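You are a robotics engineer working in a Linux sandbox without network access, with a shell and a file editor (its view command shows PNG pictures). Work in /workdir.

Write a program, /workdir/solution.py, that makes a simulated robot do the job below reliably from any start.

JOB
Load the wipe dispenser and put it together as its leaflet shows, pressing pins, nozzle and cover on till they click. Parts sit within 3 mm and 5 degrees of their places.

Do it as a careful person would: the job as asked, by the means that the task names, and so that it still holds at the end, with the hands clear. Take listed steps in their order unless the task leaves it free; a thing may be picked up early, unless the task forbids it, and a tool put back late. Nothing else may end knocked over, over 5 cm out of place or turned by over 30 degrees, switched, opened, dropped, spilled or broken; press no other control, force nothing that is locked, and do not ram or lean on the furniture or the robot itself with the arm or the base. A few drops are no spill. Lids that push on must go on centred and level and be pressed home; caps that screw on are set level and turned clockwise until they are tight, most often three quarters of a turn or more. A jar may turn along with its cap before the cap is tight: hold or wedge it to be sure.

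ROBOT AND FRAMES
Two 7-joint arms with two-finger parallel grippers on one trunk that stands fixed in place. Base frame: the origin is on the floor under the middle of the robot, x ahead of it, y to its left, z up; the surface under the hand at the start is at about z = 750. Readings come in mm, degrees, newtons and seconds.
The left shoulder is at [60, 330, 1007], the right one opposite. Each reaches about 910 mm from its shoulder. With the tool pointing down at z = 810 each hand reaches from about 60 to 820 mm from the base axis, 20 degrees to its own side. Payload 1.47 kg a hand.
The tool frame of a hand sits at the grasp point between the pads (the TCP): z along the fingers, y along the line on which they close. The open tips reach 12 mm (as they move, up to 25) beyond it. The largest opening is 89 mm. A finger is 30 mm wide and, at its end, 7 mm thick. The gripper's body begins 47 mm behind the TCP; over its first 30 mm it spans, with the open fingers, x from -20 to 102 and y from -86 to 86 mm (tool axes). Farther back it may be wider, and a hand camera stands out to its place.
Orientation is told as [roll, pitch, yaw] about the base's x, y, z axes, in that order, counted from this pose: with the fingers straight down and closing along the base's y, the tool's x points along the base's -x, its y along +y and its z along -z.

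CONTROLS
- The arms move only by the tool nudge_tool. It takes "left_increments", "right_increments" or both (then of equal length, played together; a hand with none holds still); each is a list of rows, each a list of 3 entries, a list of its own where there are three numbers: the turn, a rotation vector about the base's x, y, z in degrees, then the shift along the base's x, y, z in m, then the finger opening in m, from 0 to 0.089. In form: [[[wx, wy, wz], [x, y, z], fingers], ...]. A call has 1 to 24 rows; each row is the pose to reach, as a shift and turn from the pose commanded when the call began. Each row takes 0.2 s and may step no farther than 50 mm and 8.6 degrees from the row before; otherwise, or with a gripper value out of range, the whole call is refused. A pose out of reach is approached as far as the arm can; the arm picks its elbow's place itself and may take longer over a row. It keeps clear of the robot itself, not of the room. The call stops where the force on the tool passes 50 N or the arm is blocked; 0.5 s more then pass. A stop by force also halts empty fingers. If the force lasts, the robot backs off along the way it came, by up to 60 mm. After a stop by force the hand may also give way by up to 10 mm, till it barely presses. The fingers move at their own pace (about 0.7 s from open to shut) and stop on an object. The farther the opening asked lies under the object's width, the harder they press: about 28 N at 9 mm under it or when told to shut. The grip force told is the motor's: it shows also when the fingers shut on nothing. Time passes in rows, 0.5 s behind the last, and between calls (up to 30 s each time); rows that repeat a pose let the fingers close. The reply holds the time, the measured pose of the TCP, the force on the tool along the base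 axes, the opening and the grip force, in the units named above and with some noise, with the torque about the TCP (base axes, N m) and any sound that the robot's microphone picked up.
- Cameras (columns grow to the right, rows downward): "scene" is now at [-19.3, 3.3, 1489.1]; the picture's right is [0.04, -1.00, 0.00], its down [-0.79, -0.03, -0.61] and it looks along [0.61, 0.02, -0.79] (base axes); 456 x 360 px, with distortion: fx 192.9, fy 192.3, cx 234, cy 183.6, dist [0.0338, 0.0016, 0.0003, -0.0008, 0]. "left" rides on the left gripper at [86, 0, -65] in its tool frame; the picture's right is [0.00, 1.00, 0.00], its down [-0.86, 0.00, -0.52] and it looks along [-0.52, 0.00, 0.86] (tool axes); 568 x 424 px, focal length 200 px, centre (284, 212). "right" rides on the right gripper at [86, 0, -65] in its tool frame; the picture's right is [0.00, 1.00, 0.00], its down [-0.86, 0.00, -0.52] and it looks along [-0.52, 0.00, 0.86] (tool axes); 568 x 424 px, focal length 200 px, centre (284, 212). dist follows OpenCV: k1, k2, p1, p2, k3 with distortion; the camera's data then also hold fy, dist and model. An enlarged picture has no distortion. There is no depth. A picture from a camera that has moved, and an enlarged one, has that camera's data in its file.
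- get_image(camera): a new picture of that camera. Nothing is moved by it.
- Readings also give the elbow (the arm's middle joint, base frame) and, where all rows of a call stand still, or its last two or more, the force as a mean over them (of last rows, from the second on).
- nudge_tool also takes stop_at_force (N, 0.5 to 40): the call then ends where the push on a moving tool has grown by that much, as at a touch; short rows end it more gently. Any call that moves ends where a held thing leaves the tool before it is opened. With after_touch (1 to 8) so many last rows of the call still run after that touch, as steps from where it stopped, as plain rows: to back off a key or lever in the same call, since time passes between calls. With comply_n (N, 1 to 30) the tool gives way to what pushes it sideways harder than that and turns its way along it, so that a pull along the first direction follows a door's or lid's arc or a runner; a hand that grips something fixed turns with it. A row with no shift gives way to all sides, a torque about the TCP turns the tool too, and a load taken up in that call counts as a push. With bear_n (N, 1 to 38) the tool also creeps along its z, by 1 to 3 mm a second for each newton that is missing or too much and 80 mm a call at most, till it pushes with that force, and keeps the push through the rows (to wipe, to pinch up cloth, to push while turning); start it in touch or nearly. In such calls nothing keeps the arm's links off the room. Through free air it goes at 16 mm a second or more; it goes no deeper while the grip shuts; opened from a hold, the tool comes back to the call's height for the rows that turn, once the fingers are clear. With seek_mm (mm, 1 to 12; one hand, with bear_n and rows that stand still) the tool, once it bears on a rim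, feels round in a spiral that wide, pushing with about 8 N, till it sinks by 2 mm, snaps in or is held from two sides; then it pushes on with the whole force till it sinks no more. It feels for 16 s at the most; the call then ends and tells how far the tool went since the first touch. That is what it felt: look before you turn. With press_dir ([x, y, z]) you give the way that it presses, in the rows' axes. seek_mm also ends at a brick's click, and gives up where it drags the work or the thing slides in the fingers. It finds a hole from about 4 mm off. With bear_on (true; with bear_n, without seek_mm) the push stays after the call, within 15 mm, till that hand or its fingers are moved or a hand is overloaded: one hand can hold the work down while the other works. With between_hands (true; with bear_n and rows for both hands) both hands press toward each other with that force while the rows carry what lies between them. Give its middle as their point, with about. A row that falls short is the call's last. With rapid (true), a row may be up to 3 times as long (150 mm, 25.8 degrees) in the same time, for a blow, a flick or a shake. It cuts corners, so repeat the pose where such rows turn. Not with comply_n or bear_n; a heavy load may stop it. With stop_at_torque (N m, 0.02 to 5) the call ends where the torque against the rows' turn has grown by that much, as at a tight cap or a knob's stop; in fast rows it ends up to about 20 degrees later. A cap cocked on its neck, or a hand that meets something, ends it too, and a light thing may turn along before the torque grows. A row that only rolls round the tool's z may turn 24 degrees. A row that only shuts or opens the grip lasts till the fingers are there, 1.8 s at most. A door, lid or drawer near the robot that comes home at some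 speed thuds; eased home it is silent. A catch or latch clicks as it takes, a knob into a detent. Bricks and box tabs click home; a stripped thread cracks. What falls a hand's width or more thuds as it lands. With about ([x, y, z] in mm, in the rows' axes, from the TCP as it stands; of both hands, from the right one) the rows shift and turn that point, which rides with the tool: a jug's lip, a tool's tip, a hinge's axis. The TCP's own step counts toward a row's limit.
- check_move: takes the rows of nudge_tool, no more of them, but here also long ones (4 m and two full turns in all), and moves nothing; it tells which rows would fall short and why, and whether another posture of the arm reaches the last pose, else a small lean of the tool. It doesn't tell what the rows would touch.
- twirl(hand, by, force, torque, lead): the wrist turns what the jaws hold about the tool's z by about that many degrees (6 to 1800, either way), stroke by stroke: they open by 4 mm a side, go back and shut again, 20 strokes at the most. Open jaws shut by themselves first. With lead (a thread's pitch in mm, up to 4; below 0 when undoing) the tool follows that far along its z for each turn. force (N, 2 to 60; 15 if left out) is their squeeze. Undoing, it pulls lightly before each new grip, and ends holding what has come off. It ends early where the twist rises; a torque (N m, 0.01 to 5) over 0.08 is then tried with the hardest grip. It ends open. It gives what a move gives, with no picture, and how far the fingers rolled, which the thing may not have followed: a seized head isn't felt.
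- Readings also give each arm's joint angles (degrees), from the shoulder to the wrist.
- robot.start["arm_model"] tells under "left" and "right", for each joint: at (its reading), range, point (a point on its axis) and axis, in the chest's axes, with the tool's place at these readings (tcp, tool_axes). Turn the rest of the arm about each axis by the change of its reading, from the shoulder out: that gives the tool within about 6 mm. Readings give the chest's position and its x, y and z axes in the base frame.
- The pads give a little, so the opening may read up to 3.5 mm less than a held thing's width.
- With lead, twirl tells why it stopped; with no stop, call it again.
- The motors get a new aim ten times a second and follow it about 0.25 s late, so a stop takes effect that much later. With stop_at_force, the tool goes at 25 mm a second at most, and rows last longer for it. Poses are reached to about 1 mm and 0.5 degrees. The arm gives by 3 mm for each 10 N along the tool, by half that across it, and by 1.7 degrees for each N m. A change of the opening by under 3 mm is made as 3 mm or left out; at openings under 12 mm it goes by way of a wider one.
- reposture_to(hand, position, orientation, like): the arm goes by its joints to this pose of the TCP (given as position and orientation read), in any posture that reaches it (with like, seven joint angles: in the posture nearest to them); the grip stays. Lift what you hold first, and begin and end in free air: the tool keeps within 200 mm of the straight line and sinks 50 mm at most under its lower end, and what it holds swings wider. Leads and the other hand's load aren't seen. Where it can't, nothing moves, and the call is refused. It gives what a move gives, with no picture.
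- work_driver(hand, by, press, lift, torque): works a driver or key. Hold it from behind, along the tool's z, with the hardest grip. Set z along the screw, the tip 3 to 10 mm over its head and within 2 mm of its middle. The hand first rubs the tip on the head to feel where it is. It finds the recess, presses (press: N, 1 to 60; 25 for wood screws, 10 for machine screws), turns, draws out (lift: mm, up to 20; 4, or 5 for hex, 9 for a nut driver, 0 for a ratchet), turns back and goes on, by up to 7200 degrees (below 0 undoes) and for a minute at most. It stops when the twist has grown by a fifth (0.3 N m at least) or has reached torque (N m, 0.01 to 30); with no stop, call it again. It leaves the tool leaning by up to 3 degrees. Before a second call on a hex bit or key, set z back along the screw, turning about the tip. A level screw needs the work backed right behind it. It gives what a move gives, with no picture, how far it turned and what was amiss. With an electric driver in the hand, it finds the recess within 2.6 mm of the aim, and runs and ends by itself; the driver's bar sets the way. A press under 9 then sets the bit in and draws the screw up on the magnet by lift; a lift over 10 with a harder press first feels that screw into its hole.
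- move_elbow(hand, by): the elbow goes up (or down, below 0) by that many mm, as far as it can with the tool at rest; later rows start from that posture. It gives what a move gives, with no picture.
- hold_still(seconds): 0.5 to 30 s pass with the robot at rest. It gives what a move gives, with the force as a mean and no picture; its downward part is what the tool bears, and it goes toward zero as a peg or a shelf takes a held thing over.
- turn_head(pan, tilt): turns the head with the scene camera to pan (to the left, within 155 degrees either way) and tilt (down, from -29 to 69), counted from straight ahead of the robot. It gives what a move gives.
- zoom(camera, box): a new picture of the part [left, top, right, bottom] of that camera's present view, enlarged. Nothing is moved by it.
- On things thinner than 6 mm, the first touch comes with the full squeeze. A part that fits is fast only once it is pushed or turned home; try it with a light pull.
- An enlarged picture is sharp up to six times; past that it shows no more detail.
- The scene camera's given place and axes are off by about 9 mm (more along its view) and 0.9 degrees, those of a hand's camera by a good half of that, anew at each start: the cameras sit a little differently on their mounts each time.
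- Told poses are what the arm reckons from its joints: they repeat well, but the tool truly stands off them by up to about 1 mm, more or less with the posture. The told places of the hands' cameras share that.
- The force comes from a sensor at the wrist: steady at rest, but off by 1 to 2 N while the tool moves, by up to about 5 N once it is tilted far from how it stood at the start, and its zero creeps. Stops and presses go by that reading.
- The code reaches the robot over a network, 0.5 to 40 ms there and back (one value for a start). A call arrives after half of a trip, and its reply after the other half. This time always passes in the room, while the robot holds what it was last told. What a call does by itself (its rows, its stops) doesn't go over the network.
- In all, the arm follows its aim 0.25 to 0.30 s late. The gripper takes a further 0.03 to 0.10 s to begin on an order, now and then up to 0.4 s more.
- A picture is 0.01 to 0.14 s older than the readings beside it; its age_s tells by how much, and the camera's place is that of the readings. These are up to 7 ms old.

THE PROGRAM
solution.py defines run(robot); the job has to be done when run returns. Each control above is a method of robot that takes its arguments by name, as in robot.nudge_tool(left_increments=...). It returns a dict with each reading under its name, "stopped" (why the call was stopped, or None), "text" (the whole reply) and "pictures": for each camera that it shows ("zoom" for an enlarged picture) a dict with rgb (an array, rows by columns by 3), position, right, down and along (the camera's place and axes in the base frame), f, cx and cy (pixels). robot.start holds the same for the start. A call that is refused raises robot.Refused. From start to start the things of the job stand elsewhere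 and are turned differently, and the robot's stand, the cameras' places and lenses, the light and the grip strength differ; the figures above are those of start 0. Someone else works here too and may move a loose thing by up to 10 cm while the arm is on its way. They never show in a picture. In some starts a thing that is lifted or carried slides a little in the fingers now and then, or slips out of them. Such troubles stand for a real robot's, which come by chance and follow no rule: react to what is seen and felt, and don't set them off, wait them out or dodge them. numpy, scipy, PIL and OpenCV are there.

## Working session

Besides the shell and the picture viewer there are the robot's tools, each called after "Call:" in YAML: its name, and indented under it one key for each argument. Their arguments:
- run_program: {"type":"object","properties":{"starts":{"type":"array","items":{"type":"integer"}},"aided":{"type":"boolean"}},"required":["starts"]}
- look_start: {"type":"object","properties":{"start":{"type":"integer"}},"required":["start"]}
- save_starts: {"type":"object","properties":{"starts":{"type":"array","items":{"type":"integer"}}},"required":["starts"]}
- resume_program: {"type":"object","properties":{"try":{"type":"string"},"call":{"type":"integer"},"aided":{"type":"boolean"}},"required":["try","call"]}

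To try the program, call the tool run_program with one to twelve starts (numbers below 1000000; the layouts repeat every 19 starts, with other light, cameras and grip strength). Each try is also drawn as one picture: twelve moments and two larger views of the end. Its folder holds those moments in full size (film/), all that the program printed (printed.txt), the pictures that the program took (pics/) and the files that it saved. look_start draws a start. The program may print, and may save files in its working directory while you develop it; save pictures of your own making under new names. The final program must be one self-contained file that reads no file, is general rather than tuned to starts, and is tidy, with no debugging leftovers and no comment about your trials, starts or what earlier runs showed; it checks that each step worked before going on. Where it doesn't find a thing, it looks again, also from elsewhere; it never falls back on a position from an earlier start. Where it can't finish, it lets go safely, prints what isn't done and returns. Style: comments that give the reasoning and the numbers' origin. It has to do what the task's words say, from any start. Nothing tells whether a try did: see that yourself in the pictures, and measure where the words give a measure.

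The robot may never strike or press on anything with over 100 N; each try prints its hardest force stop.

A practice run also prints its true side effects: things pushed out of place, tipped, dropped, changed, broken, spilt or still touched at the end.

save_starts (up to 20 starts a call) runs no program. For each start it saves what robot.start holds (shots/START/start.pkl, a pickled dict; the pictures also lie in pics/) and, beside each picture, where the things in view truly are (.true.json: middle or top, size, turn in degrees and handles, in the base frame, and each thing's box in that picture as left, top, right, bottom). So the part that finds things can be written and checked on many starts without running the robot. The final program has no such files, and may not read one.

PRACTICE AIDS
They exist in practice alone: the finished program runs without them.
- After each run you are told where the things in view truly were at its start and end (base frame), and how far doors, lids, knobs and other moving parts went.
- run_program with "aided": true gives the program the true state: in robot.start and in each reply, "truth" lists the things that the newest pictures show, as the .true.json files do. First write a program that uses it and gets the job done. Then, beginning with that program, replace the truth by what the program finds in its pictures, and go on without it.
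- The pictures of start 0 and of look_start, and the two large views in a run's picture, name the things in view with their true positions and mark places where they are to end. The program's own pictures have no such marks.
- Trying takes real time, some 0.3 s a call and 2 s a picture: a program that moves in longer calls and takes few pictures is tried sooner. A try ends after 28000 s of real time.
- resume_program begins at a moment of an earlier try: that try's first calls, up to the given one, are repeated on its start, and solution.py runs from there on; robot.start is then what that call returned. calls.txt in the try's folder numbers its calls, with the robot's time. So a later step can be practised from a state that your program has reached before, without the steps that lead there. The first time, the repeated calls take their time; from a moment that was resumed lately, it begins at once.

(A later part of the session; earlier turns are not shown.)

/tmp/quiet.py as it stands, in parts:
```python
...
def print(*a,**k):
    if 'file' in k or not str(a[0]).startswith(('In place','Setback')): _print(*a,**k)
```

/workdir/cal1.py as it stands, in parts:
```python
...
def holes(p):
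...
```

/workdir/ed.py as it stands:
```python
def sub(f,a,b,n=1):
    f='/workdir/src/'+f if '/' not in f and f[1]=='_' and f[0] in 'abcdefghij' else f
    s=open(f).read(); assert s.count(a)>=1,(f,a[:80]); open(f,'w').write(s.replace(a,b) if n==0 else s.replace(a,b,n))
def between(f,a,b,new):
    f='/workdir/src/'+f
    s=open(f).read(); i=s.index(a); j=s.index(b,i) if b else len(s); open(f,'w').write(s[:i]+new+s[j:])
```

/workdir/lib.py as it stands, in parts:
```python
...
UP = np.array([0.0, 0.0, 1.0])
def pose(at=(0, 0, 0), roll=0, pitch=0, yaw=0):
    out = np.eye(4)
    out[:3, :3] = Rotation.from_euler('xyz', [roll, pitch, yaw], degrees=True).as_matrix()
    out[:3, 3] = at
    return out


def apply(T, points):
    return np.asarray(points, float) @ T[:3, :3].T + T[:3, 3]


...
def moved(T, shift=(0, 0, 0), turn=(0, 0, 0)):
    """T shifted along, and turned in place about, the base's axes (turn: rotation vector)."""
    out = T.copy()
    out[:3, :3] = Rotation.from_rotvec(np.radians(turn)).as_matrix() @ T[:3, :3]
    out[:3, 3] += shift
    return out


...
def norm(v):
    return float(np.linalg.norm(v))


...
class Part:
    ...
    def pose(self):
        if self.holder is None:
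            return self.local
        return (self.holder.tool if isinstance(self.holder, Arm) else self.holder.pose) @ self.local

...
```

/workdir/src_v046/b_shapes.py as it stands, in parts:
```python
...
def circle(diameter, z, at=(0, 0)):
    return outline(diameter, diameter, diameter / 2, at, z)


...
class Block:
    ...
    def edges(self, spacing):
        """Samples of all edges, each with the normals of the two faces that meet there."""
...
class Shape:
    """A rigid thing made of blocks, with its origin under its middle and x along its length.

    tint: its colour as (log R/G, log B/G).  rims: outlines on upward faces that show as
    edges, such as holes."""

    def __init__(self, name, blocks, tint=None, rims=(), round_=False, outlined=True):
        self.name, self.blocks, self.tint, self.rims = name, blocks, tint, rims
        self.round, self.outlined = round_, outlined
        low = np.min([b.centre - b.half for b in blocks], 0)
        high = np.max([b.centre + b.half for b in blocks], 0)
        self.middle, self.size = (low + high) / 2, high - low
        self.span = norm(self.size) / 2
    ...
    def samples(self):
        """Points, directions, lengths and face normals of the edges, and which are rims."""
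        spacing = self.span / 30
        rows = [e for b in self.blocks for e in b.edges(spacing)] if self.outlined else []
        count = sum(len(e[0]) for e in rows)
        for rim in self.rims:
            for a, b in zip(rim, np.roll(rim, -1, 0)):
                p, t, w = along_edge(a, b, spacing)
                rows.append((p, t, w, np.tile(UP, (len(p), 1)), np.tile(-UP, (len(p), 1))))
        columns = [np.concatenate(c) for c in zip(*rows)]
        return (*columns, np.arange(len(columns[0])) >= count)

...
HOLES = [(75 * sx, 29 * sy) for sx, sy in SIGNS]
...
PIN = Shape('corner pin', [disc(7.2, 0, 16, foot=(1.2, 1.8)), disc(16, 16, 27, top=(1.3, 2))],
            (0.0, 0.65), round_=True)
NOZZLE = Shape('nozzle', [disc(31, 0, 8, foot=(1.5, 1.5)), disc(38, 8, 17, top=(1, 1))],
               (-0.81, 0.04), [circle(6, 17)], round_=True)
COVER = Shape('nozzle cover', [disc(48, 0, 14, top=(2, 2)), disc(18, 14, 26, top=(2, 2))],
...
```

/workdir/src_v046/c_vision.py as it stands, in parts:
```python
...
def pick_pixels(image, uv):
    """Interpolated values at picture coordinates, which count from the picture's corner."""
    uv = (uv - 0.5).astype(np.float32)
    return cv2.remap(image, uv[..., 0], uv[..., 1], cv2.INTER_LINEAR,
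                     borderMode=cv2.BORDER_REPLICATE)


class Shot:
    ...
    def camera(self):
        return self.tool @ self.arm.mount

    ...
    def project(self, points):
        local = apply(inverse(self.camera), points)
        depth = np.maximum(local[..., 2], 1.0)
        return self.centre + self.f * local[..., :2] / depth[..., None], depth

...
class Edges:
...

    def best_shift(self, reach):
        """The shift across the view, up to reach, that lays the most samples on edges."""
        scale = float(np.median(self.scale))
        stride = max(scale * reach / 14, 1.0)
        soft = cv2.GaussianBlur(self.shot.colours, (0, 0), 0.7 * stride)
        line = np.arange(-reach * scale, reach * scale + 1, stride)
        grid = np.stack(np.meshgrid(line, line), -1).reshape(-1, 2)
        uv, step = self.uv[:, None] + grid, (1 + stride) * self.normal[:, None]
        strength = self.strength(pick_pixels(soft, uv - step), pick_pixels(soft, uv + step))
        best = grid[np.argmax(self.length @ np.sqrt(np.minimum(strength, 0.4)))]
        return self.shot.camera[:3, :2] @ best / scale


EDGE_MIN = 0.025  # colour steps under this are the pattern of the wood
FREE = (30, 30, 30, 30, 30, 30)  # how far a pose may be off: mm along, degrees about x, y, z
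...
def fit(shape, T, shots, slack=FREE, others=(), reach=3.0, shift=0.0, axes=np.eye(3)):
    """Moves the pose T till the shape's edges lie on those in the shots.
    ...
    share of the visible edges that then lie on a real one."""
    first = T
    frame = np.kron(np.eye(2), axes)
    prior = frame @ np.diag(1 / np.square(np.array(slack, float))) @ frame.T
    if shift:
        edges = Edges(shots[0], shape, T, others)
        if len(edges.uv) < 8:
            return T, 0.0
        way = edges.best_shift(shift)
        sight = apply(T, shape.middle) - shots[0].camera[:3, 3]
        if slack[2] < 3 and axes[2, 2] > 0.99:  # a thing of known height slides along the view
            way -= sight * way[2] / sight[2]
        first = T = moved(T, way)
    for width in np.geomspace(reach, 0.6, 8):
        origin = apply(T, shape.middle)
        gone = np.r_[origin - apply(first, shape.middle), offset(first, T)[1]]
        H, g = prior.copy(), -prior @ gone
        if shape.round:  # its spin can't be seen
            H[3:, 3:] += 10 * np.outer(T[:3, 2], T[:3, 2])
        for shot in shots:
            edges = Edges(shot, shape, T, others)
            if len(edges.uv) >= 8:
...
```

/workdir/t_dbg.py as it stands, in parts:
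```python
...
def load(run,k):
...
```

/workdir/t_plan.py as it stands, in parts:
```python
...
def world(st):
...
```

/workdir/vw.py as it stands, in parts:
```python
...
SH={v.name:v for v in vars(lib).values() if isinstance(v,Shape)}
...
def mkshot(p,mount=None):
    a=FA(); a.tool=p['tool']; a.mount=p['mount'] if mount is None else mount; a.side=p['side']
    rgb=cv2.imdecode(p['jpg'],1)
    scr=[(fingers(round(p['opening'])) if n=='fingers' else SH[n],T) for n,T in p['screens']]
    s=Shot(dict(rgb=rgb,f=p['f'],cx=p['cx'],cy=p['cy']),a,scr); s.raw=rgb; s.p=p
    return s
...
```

```bash
cd /workdir; python3 - <<'E'
from ed import *
between('c_vision.py','    def best_shift(self, reach):','EDGE_MIN =','''    def best_shift(self, reach, plane):
        """The shift, up to reach along the plane's two axes, that lays the most samples on edges.
        Of shifts that do about equally well, as along a lone edge, the shortest wins."""
        scale = float(np.median(self.scale))
        stride = max(scale * reach / 14, 1.0)
        soft = cv2.GaussianBlur(self.shot.colours, (0, 0), 0.7 * stride)
        line = np.arange(-reach * scale, reach * scale + 1, stride) / scale
        steps = np.stack(np.meshgrid(line, line), -1).reshape(-1, 2)
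        uv = self.shot.project(self.world[:, None] + steps @ plane.T)[0]
        across = (1 + stride) * self.normal[:, None]
        strength = self.strength(pick_pixels(soft, uv - across), pick_pixels(soft, uv + across))
        scores = self.length @ np.sqrt(np.minimum(strength, 0.4))
        return plane @ steps[np.argmax(scores * (1 - 0.04 * ((steps / reach) ** 2).sum(1)))]


''')
sub('c_vision.py','''        way = edges.best_shift(shift)
        sight = apply(T, shape.middle) - shots[0].camera[:3, 3]
        if slack[2] < 3 and axes[2, 2] > 0.99:  # a thing of known height slides along the view
            way -= sight * way[2] / sight[2]
        first = T = moved(T, way)
''','''        plane, sight = shots[0].camera[:3, :2], apply(T, shape.middle) - shots[0].camera[:3, 3]
        if slack[2] < 3 and axes[2, 2] > 0.99:  # a thing of known height keeps it
            plane = plane - np.outer(sight, plane[2] / sight[2])
        first = T = moved(T, edges.best_shift(shift, plane))
''')
sub('b_shapes.py','''    tint: its colour as (log R/G, log B/G).  rims: outlines on upward faces that show as
    edges, such as holes."""''','''    tint: its colour as (log R/G, log B/G).  rims: outlines on level faces that show as
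    edges, such as holes; those at z = 0 are on its underside."""''')
sub('b_shapes.py','''                rows.append((p, t, w, np.tile(UP, (len(p), 1)), np.tile(-UP, (len(p), 1))))
''','''                facing = np.tile(UP if a[2] else -UP, (len(p), 1))
                rows.append((p, t, w, facing, -facing))
''')
sub('b_shapes.py','[circle(6, 17)], round_=True)','[circle(6, 17), circle(22, 0)], round_=True)')
E
python3 build.py lib
cat > t_tr.py <<'E'
# replays every single-shot track from the previous good pose, with small prior errors
from vw import *
import time
g=np.random.default_rng(0)
for d in sorted(glob.glob('runs/%s*/shots.pkl'%sys.argv[1])):
    D=pickle.load(open(d,'rb'))['shots']; errs=[];qs=[]; good=None; t0=time.time(); n=0
    for p in D:
        m=[x for x in p['marks'] if x[0] in('lid','case')]
        if not m or p['call']<60 or len(p['screens'])<2 or p['screens'][1][0]=='lid' and m[0][0]=='lid': continue
        name,T,q=m[0]
        if q<0.8:
            if good is None or good[0]!=name: continue
            T=good[1]
        good=(name,T); s=mkshot(p)
        oth=[(PIN,T@pose((*h,-4))) for h in HOLES] if p['screens'][1][0].startswith('nozzle') else []
        for k in range(2):
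            P,q2=fit(SH[name],moved(T,g.uniform(-1,1,3)*(3,3,2),(0,0,g.uniform(-.7,.7))),[s],(5,5,1.5,.2,.2,3),oth,shift=5); n+=1
            errs.append(norm((P-T)[:2,3])); qs.append(q2)
    print(d.split('/')[1],n,'err max %.1f med %.2f'%(max(errs),np.median(errs)),'q min',np.sort(qs)[:4].round(2),'%.2fs'%((time.time()-t0)/n),flush=True)
E
OMP_NUM_THREADS=1 python3 t_tr.py 047
```

```text
2224 lines
047_start171 42 err max 1.1 med 0.07 q min [0.78 0.78 0.81 0.81] 0.10s
047_start172 34 err max 4.0 med 0.07 q min [0.57 0.69 0.69 0.75] 0.08s
047_start173 42 err max 7.9 med 0.06 q min [0.44 0.6  0.62 0.77] 0.07s
047_start174 42 err max 4.8 med 0.04 q min [0.56 0.63 0.63 0.71] 0.08s
047_start175 116 err max 5.0 med 0.33 q min [0.46 0.48 0.53 0.65] 0.08s
047_start176 46 err max 8.9 med 0.04 q min [0.48 0.6  0.81 0.83] 0.08s
047_start177 62 err max 4.9 med 0.04 q min [0.58 0.71 0.79 0.8 ] 0.08s
047_start178 42 err max 5.0 med 0.06 q min [0.79 0.79 0.82 0.82] 0.08s
047_start179 42 err max 4.3 med 0.05 q min [0.53 0.54 0.59 0.8 ] 0.08s
047_start180 42 err max 3.0 med 0.04 q min [0.74 0.76 0.78 0.78] 0.07s
047_start181 42 err max 4.8 med 0.07 q min [0.59 0.78 0.81 0.82] 0.08s
047_start182 42 err max 3.8 med 0.05 q min [0.6  0.63 0.68 0.69] 0.08s
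```

```bash
cd /workdir; ls; wc -l src/*.py; cat build.py; cat src/a_base.py src/b_shapes.py
```

```text
build.py
cal0.py
cal1.py
cal_l0.npy
cal_r0.npy
col.py
dev_head.py
ed.py
hv.py
kin0.py
lg.sh
lib.py
lib0.py
mont.py
pics
pk.py
res.sh
runs
shots
sm.sh
solution.py
src
src_v024
src_v035
src_v043
src_v046
start0
t1.py
t_M.py
t_c1.py
t_cal0.py
t_cal1.py
t_cal2.py
t_cal3.py
t_col.py
t_dbg.py
t_det.py
t_end.py
t_flat.py
t_flat2.py
t_h1.py
t_hunt.py
t_jolt.py
t_plan.py
t_rand.py
t_slip.py
t_snap.py
t_spot.py
t_steady.py
t_tr.py
tr.sh
v.py
vw.py
x_bench.py
x_drop.py
x_jolt.py
x_quiet.py
x_run.py
x_survey.py
x_t.py
    84 src/a_base.py
   256 src/b_shapes.py
   234 src/c_vision.py
   227 src/d_arm.py
   170 src/e_scene.py
   192 src/f_find.py
   297 src/g_plan.py
   259 src/h_eyes.py
   465 src/i_job.py
  2184 total
import sys,glob
mode=sys.argv[1] if len(sys.argv)>1 else 'dev'
src='\n\n'.join(open(f).read().strip('\n')+'\n' for f in sorted(glob.glob('src/*.py')))
if mode=='final':
    out=''.join(l for l in src.splitlines(True) if '#DEV' not in l)
else:
    out=src+'\n\n'+open('dev_head.py').read()
    for f in sys.argv[2:]: out+='\n\n'+open(f).read()
open('solution.py' if mode!='lib' else 'lib.py','w').write(out)
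print(len(out.splitlines()),'lines')
"""Loads and assembles the wipe dispenser in the order of its leaflet:
pad, two refills, weight plate, two windows, lid, four pins, nozzle, cover.

Every part goes through the same cycle: find it by colour, fit its model to the
edges in enlarged pictures, plan a grasp that is free at both ends, measure how
it lies in the hand, set it in by touch, and look whether it sits.
Units are mm, degrees and N; poses are 4x4 matrices in the base frame.
"""
import copy
import itertools
import re
from functools import cached_property, lru_cache

import cv2
import numpy as np
from scipy.spatial import ConvexHull
from scipy.spatial.transform import Rotation


class Retry(Exception):
    """A step went wrong in a way that a fresh look and a new try may mend."""


class Slipped(Retry):
    """The part that a hand carried is no longer in it."""


# ---------------------------------------------------------------- poses

UP = np.array([0.0, 0.0, 1.0])


def pose(at=(0, 0, 0), roll=0, pitch=0, yaw=0):
    out = np.eye(4)
    out[:3, :3] = Rotation.from_euler('xyz', [roll, pitch, yaw], degrees=True).as_matrix()
    out[:3, 3] = at
    return out


def apply(T, points):
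    return np.asarray(points, float) @ T[:3, :3].T + T[:3, 3]


def inverse(T):
    return np.linalg.inv(T)


def moved(T, shift=(0, 0, 0), turn=(0, 0, 0)):
    """T shifted along, and turned in place about, the base's axes (turn: rotation vector)."""
    out = T.copy()
    out[:3, :3] = Rotation.from_rotvec(np.radians(turn)).as_matrix() @ T[:3, :3]
    out[:3, 3] += shift
    return out


def offset(A, B):
    """The shift and turn for which moved(A, shift, turn) is B."""
    turn = Rotation.from_matrix(B[:3, :3] @ A[:3, :3].T).as_rotvec(degrees=True)
    return B[:3, 3] - A[:3, 3], turn


def raised(T, height):
    return moved(T, height * UP)


def norm(v):
    return float(np.linalg.norm(v))


def angle(u, v):
    return float(np.degrees(np.arccos(np.clip(np.dot(u, v) / norm(u) / norm(v), -1, 1))))


def heading(v):
    return float(np.degrees(np.arctan2(v[1], v[0])))


def levelled(T, height):
    return pose((*T[:2, 3], height), yaw=heading(T[:3, 0]))


DOWN = pose(pitch=180)  # the tool's axes at the told orientation [0, 0, 0]


# ---------------------------------------------------------------- shapes

def outline(length, width, radius=0.0, at=(0, 0), z=0.0):
    """Corners of a level rounded rectangle, counter-clockwise; a circle at the largest radius."""
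    points = []
    for k, (sx, sy) in enumerate(((1, 1), (-1, 1), (-1, -1), (1, -1))):
        for a in np.radians(90 * k + np.linspace(0, 90, 11 if radius else 1)):
            points.append((at[0] + sx * (length / 2 - radius) + radius * np.cos(a),
                           at[1] + sy * (width / 2 - radius) + radius * np.sin(a), z))
    points = np.array(points)
    return points[np.linalg.norm(points - np.roll(points, 1, 0), axis=1) > 1e-6]


def circle(diameter, z, at=(0, 0)):
    return outline(diameter, diameter, diameter / 2, at, z)


def along_edge(a, b, spacing):
    """Evenly spread samples of the edge a-b: points, directions and the length of each."""
    length = norm(b - a)
    n = int(np.ceil(length / spacing))
    return (a + np.outer((np.arange(n) + 0.5) / n, b - a),
            np.tile((b - a) / length, (n, 1)), np.full(n, length / n))


class Block:
    """An upright prism with rounded corners; foot and top are chamfers as (inward, upward)."""

    def __init__(self, length, width, low, high, radius=0.0, at=(0, 0), foot=(0, 0), top=(0, 0)):
        self.centre = np.array([at[0], at[1], (low + high) / 2])
        self.half = np.array([length, width, high - low]) / 2
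        self.radius = radius
        self.levels = {(foot[0], low), (0, low + foot[1]), (0, high - top[1]), (top[0], high)}

    @cached_property
    def hull(self):
        return ConvexHull(np.vstack([
            outline(*(2 * self.half[:2] - 2 * inset), max(self.radius - inset, 0), self.centre, z)
            for inset, z in sorted(self.levels)]))

    @cached_property
    def planes(self):
        return np.unique(self.hull.equations.round(6), axis=0)

    def edges(self, spacing):
        """Samples of all edges, each with the normals of the two faces that meet there."""
        hull = self.hull
        for i, (corners, others) in enumerate(zip(hull.simplices, hull.neighbors)):
            for k, j in enumerate(others):
                n0, n1 = hull.equations[i, :3], hull.equations[j, :3]
                if i < j and n0 @ n1 < 0.9999:
                    p, t, w = along_edge(*hull.points[np.delete(corners, k)], spacing)
                    yield p, t, w, np.tile(n0, (len(p), 1)), np.tile(n1, (len(p), 1))

    def distance(self, points):
        """Signed distance of points from the block, leaving the chamfers aside."""
        q = np.abs(points - self.centre) - self.half
        a, b = q[..., 0] + self.radius, q[..., 1] + self.radius
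        side = (np.hypot(np.maximum(a, 0), np.maximum(b, 0))
                + np.minimum(np.maximum(a, b), 0) - self.radius)
        return (np.hypot(np.maximum(side, 0), np.maximum(q[..., 2], 0))
                + np.minimum(np.maximum(side, q[..., 2]), 0))

    def crossing(self, eye, points, grow):
        """Where the rays from eye (0) through points (1) enter the block; inf if they miss."""
        normals, d = self.planes[:, :3], self.planes[:, 3] - grow
        rate = (points - eye) @ normals.T
        rate[np.abs(rate) < 1e-9] = 1e-9
        t = -(normals @ eye + d) / rate
        enter = np.where(rate < 0, t, 0).max(1)
        return np.where(enter < np.where(rate > 0, t, np.inf).min(1), enter, np.inf)

    def skin(self, spacing):
        """Points all over the block's faces."""
        axes = [np.linspace(-h, h, int(np.ceil(2 * h / spacing)) + 1) for h in self.half]
        grid = np.stack(np.meshgrid(*axes), -1).reshape(-1, 3)
        grid = grid[(np.abs(grid) > self.half - 1e-6).any(1)]
        if self.radius:
            beyond = np.maximum(np.abs(grid[:, :2]) - self.half[:2] + self.radius, 0)
            length = np.maximum(np.linalg.norm(beyond, axis=1, keepdims=True), self.radius)
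            grid[:, :2] -= np.sign(grid[:, :2]) * beyond * (1 - self.radius / length)
        return self.centre + grid


def disc(diameter, low, high, **chamfers):
    return Block(diameter, diameter, low, high, diameter / 2, **chamfers)


class Shape:
    """A rigid thing made of blocks, with its origin under its middle and x along its length.

    tint: its colour as (log R/G, log B/G).  rims: outlines on level faces that show as
    edges, such as holes; those at z = 0 are on its underside."""

    def __init__(self, name, blocks, tint=None, rims=(), round_=False, outlined=True):
        self.name, self.blocks, self.tint, self.rims = name, blocks, tint, rims
        self.round, self.outlined = round_, outlined
        low = np.min([b.centre - b.half for b in blocks], 0)
        high = np.max([b.centre + b.half for b in blocks], 0)
        self.middle, self.size = (low + high) / 2, high - low
        self.span = norm(self.size) / 2
        self.strain = np.eye(3)

    def squashed(self, direction, share):
        """The shape as it looks when pressed to that share of its width along a direction."""
        shape = copy.copy(self)
        shape.strain = np.eye(3) - (1 - share) * np.outer(direction, direction)
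        return shape

    @cached_property
    def samples(self):
        """Points, directions, lengths and face normals of the edges, and which are rims."""
        spacing = self.span / 30
        rows = [e for b in self.blocks for e in b.edges(spacing)] if self.outlined else []
        count = sum(len(e[0]) for e in rows)
        for rim in self.rims:
            for a, b in zip(rim, np.roll(rim, -1, 0)):
                p, t, w = along_edge(a, b, spacing)
                facing = np.tile(UP if a[2] else -UP, (len(p), 1))
                rows.append((p, t, w, facing, -facing))
        columns = [np.concatenate(c) for c in zip(*rows)]
        return (*columns, np.arange(len(columns[0])) >= count)

    @cached_property
    def surface(self):
        """Points strewn evenly over the outer faces, and their normals."""
        triangles = np.vstack([b.hull.points[b.hull.simplices] for b in self.blocks])
        normals = np.vstack([b.hull.equations[:, :3] for b in self.blocks])
        areas = np.linalg.norm(np.cross(*(triangles[:, 1:] - triangles[:, :1]).swapaxes(0, 1)), axis=1)
        dice = np.random.default_rng(0)
        some = dice.choice(len(areas), 240, p=areas / areas.sum())
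        points = np.einsum('ij,ijk->ik', dice.dirichlet((1, 1, 1), len(some)), triangles[some])
        outer = self.distance(np.eye(4), points + 2 * normals[some]) > 0
        return points[outer], normals[some][outer]

    @cached_property
    def skin(self):
        return np.vstack([b.skin(self.span / 8) for b in self.blocks])

    def distance(self, T, points):
        local = apply(inverse(T), points)
        return np.min([b.distance(local) for b in self.blocks], 0)

    def crossing(self, T, eye, points, grow):
        back = inverse(T)
        eye, points = apply(back, eye), apply(back, points)
        return np.min([b.crossing(eye, points, grow) for b in self.blocks], 0)


# The kit. Sizes and tints were measured in enlarged pictures of a calibrated hand camera.
SIGNS = ((1, 1), (1, -1), (-1, 1), (-1, -1))
HOLES = [(75 * sx, 29 * sy) for sx, sy in SIGNS]
CASE_FLOOR, CASE_TOP, LID_TOP, COLLAR_TOP = 12, 72, 78, 88  # over the case's underside
GROOVE = 36.5  # from the case's middle to that of a window's groove


def wall_rim(side):
    """The top face of one half of the case: an end wall and two stubs with their grooves."""
    outer = outline(168, 84, 10, z=CASE_TOP)
    outer = outer[outer[:, 0] > 0]
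    stub = [(24, 42), (24, 38.8), (28, 38.8), (28, 34.2), (24, 34.2), (24, 31), (66, 31)]
    inner = [(x, y, CASE_TOP) for x, y in stub + [(x, -y) for x, y in stub[::-1]]]
    return np.vstack([outer[np.argsort(np.arctan2(outer[:, 1], outer[:, 0]))], inner]) * (side, 1, 1)


CASE = Shape('case', [Block(168, 84, 0, CASE_FLOOR, 10)]
             + [Block(18, 84, 0, CASE_TOP, 8.9, (75 * s, 0)) for s in (1, -1)]
             + [Block(51, 11, 0, CASE_TOP, 0, (49.5 * sx, 36.5 * sy)) for sx, sy in SIGNS],
             (-0.02, 0.47), [wall_rim(1), wall_rim(-1)] + [circle(7.6, CASE_TOP, h) for h in HOLES],
             outlined=False)
PAD = Shape('moisture pad', [Block(127, 57, 0, 10, 1.5, foot=(1, 1), top=(1, 1))], (-0.70, 0.45))
REFILL = Shape('wipe refill', [Block(123, 55, 0, 16)], (-0.06, 0.10))
PLATE = Shape('weight plate', [Block(124, 56, 0, 3, 6), Block(68, 24, 3, 14, 12)], (-0.07, 0.14),
              [outline(124, 56, 6, z=3), outline(68, 24, 12, z=14), outline(58, 14, 7, z=14)],
              outlined=False)  # its sides mirror the board
WINDOW = Shape('side window', [Block(55, 4, 0, 59, 0.7, foot=(0.6, 0.6), top=(0.6, 0.6))],
               (-0.19, 0.06))
# Of a window in its grooves only the top face shows well.
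WINDOW_TOP = Shape('window top', [Block(55, 4, 58.4, 59)], WINDOW.tint)
LID = Shape('lid', [Block(168, 84, 6, 12, 10), disc(48, 12, 22, top=(1, 1))]
            + [Block(8, 61, 0, 6, 0, (61.5 * s, 0), foot=(2.5, 3)) for s in (1, -1)],
            (0.03, -0.01), [circle(8.4, 12, h) for h in HOLES])
# A pin stands on its tip: 16 mm of shank under 11 mm of head.
PIN = Shape('corner pin', [disc(7.2, 0, 16, foot=(1.2, 1.8)), disc(16, 16, 27, top=(1.3, 2))],
            (0.0, 0.65), round_=True)
NOZZLE = Shape('nozzle', [disc(31, 0, 8, foot=(1.5, 1.5)), disc(38, 8, 17, top=(1, 1))],
               (-0.81, 0.04), [circle(6, 17), circle(22, 0)], round_=True)
COVER = Shape('nozzle cover', [disc(48, 0, 14, top=(2, 2)), disc(18, 14, 26, top=(2, 2))],
              (0.01, 0.49), round_=True)
SLABS = (PAD, REFILL, WINDOW)

# Fixtures of the parts board, in its frame: origin in the middle of its top, x as the case's.
BOARD_THICKNESS = 12
BOARD = Shape('board', [Block(800, 320, -BOARD_THICKNESS, 0)])
CASE_ON_BOARD = pose((0, 45, 0))
RACK = Shape('pin rack', [Block(160, 26, 0, 17)])
RACK_ON_BOARD = pose((225, -5, 0))
WINDOWS_ON_BOARD = [pose((x, 0, 0), yaw=90) for x in (-326, -366)]
STANDS = Shape('stands', [Block(72, 40, 0, 12, 0, (-346, 0)),  # the windows' holder, and the pad's ribs
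                          Block(12, 46, 0, 8, 0, (-176, 105)), Block(12, 46, 0, 8, 0, (-254, 105))])
# The leaflet leans back by 20 degrees from a line 10 mm behind the board.
LEAFLET = Shape('leaflet', [Block(420, 100, 0, 285, 0, (0, 50))], (0.03, 0))
LEAFLET_ON_BOARD = pose((-40, 168, -BOARD_THICKNESS), roll=-20)
# Kept out of: the packs and bottles behind the board, and the walls to either side.
CLUTTER = Shape('clutter', [Block(1600, 300, -20, 70, 0, (0, 345)), Block(1600, 300, -20, 260, 0, (0, 450)),
                            Block(200, 2000, -800, 1200, 0, (720, 0)),
                            Block(200, 2000, -800, 1200, 0, (-760, 0))])
TABLE_TOP = 750
TABLE = Shape('table', [Block(3000, 3000, -100, 0)])
TABLE_FRONT = 30  # the table's width before the board
# Past that, the grey of floor and robot shows. It is told in the board's frame.
BEYOND = Shape('beyond', [Block(3000, 1000, -12, -11, 0, (0, -660 - TABLE_FRONT))], (0, 0.1))
SHOULDER = Shape('shoulder', [disc(170, -400, 340)])  # with the upper arm standing on it
LINK_RADIUS = 62
LINK = Shape('link', [disc(2 * LINK_RADIUS, -50, 50)])  # a row of these stands for forearm and wrist


def tip_reach(opening):
    """How far the fingertips lie beyond the TCP: they swing on 55 mm links (felt on the board)."""
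    return np.sqrt(55 ** 2 - (opening / 2 - 9) ** 2) - 29.7


@lru_cache(maxsize=None)
def fingers(opening):
    """The moving parts of the gripper in the tool frame, as the other hand's camera shows them."""
    tip, y = tip_reach(opening), opening / 2
    blocks = []
    for s in (1, -1):
        for length, inner, outer, low, high in ((30, 0, 7, -40, 0), (16, 7, 14, -45, -8),
                                                (29, 3, 19, -58, -40), (14, 14, 32, -70, -50),
                                                (14, 30, 52 - max(y - 30, 0) * 0.7, -86, -62)):
            blocks.append(Block(length, outer - inner, tip + low, tip + high, 0,
                                (0, s * (y + (inner + outer) / 2))))
    return Shape('fingers', blocks)


# Palm, its upper part, the box on its back, camera, camera stalk, flange and wrist.
PALM = Shape('palm', [Block(48, 104, -85, -47, 0, (4, 0)), Block(68, 104, -155, -85, 0, (1, 0)),
                      Block(26, 30, -122, -78, 0, (-44, 0)), Block(35, 26, -102, -65, 0, (90, 0)),
                      Block(45, 12, -130, -88, 0, (55, 0)), Block(80, 80, -290, -155)])


@lru_cache(maxsize=None)
def finger_points(opening):
    blocks = fingers(opening).blocks
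    points = np.vstack([b.skin(5 if i % 5 < 2 else 10) for i, b in enumerate(blocks)])
    # The pads' corners are rounded by 3 mm.
    corner = (np.abs(points[:, 0]) > 14.9) & (points[:, 2] > tip_reach(opening) - 0.1)
    points[corner] -= 0.9 * np.column_stack(
        [np.sign(points[corner, 0]), np.zeros(corner.sum()), np.ones(corner.sum())])
    return points


PALM_POINTS = np.vstack([b.skin(20 if b.centre[2] < -110 else 10) for b in PALM.blocks])
```

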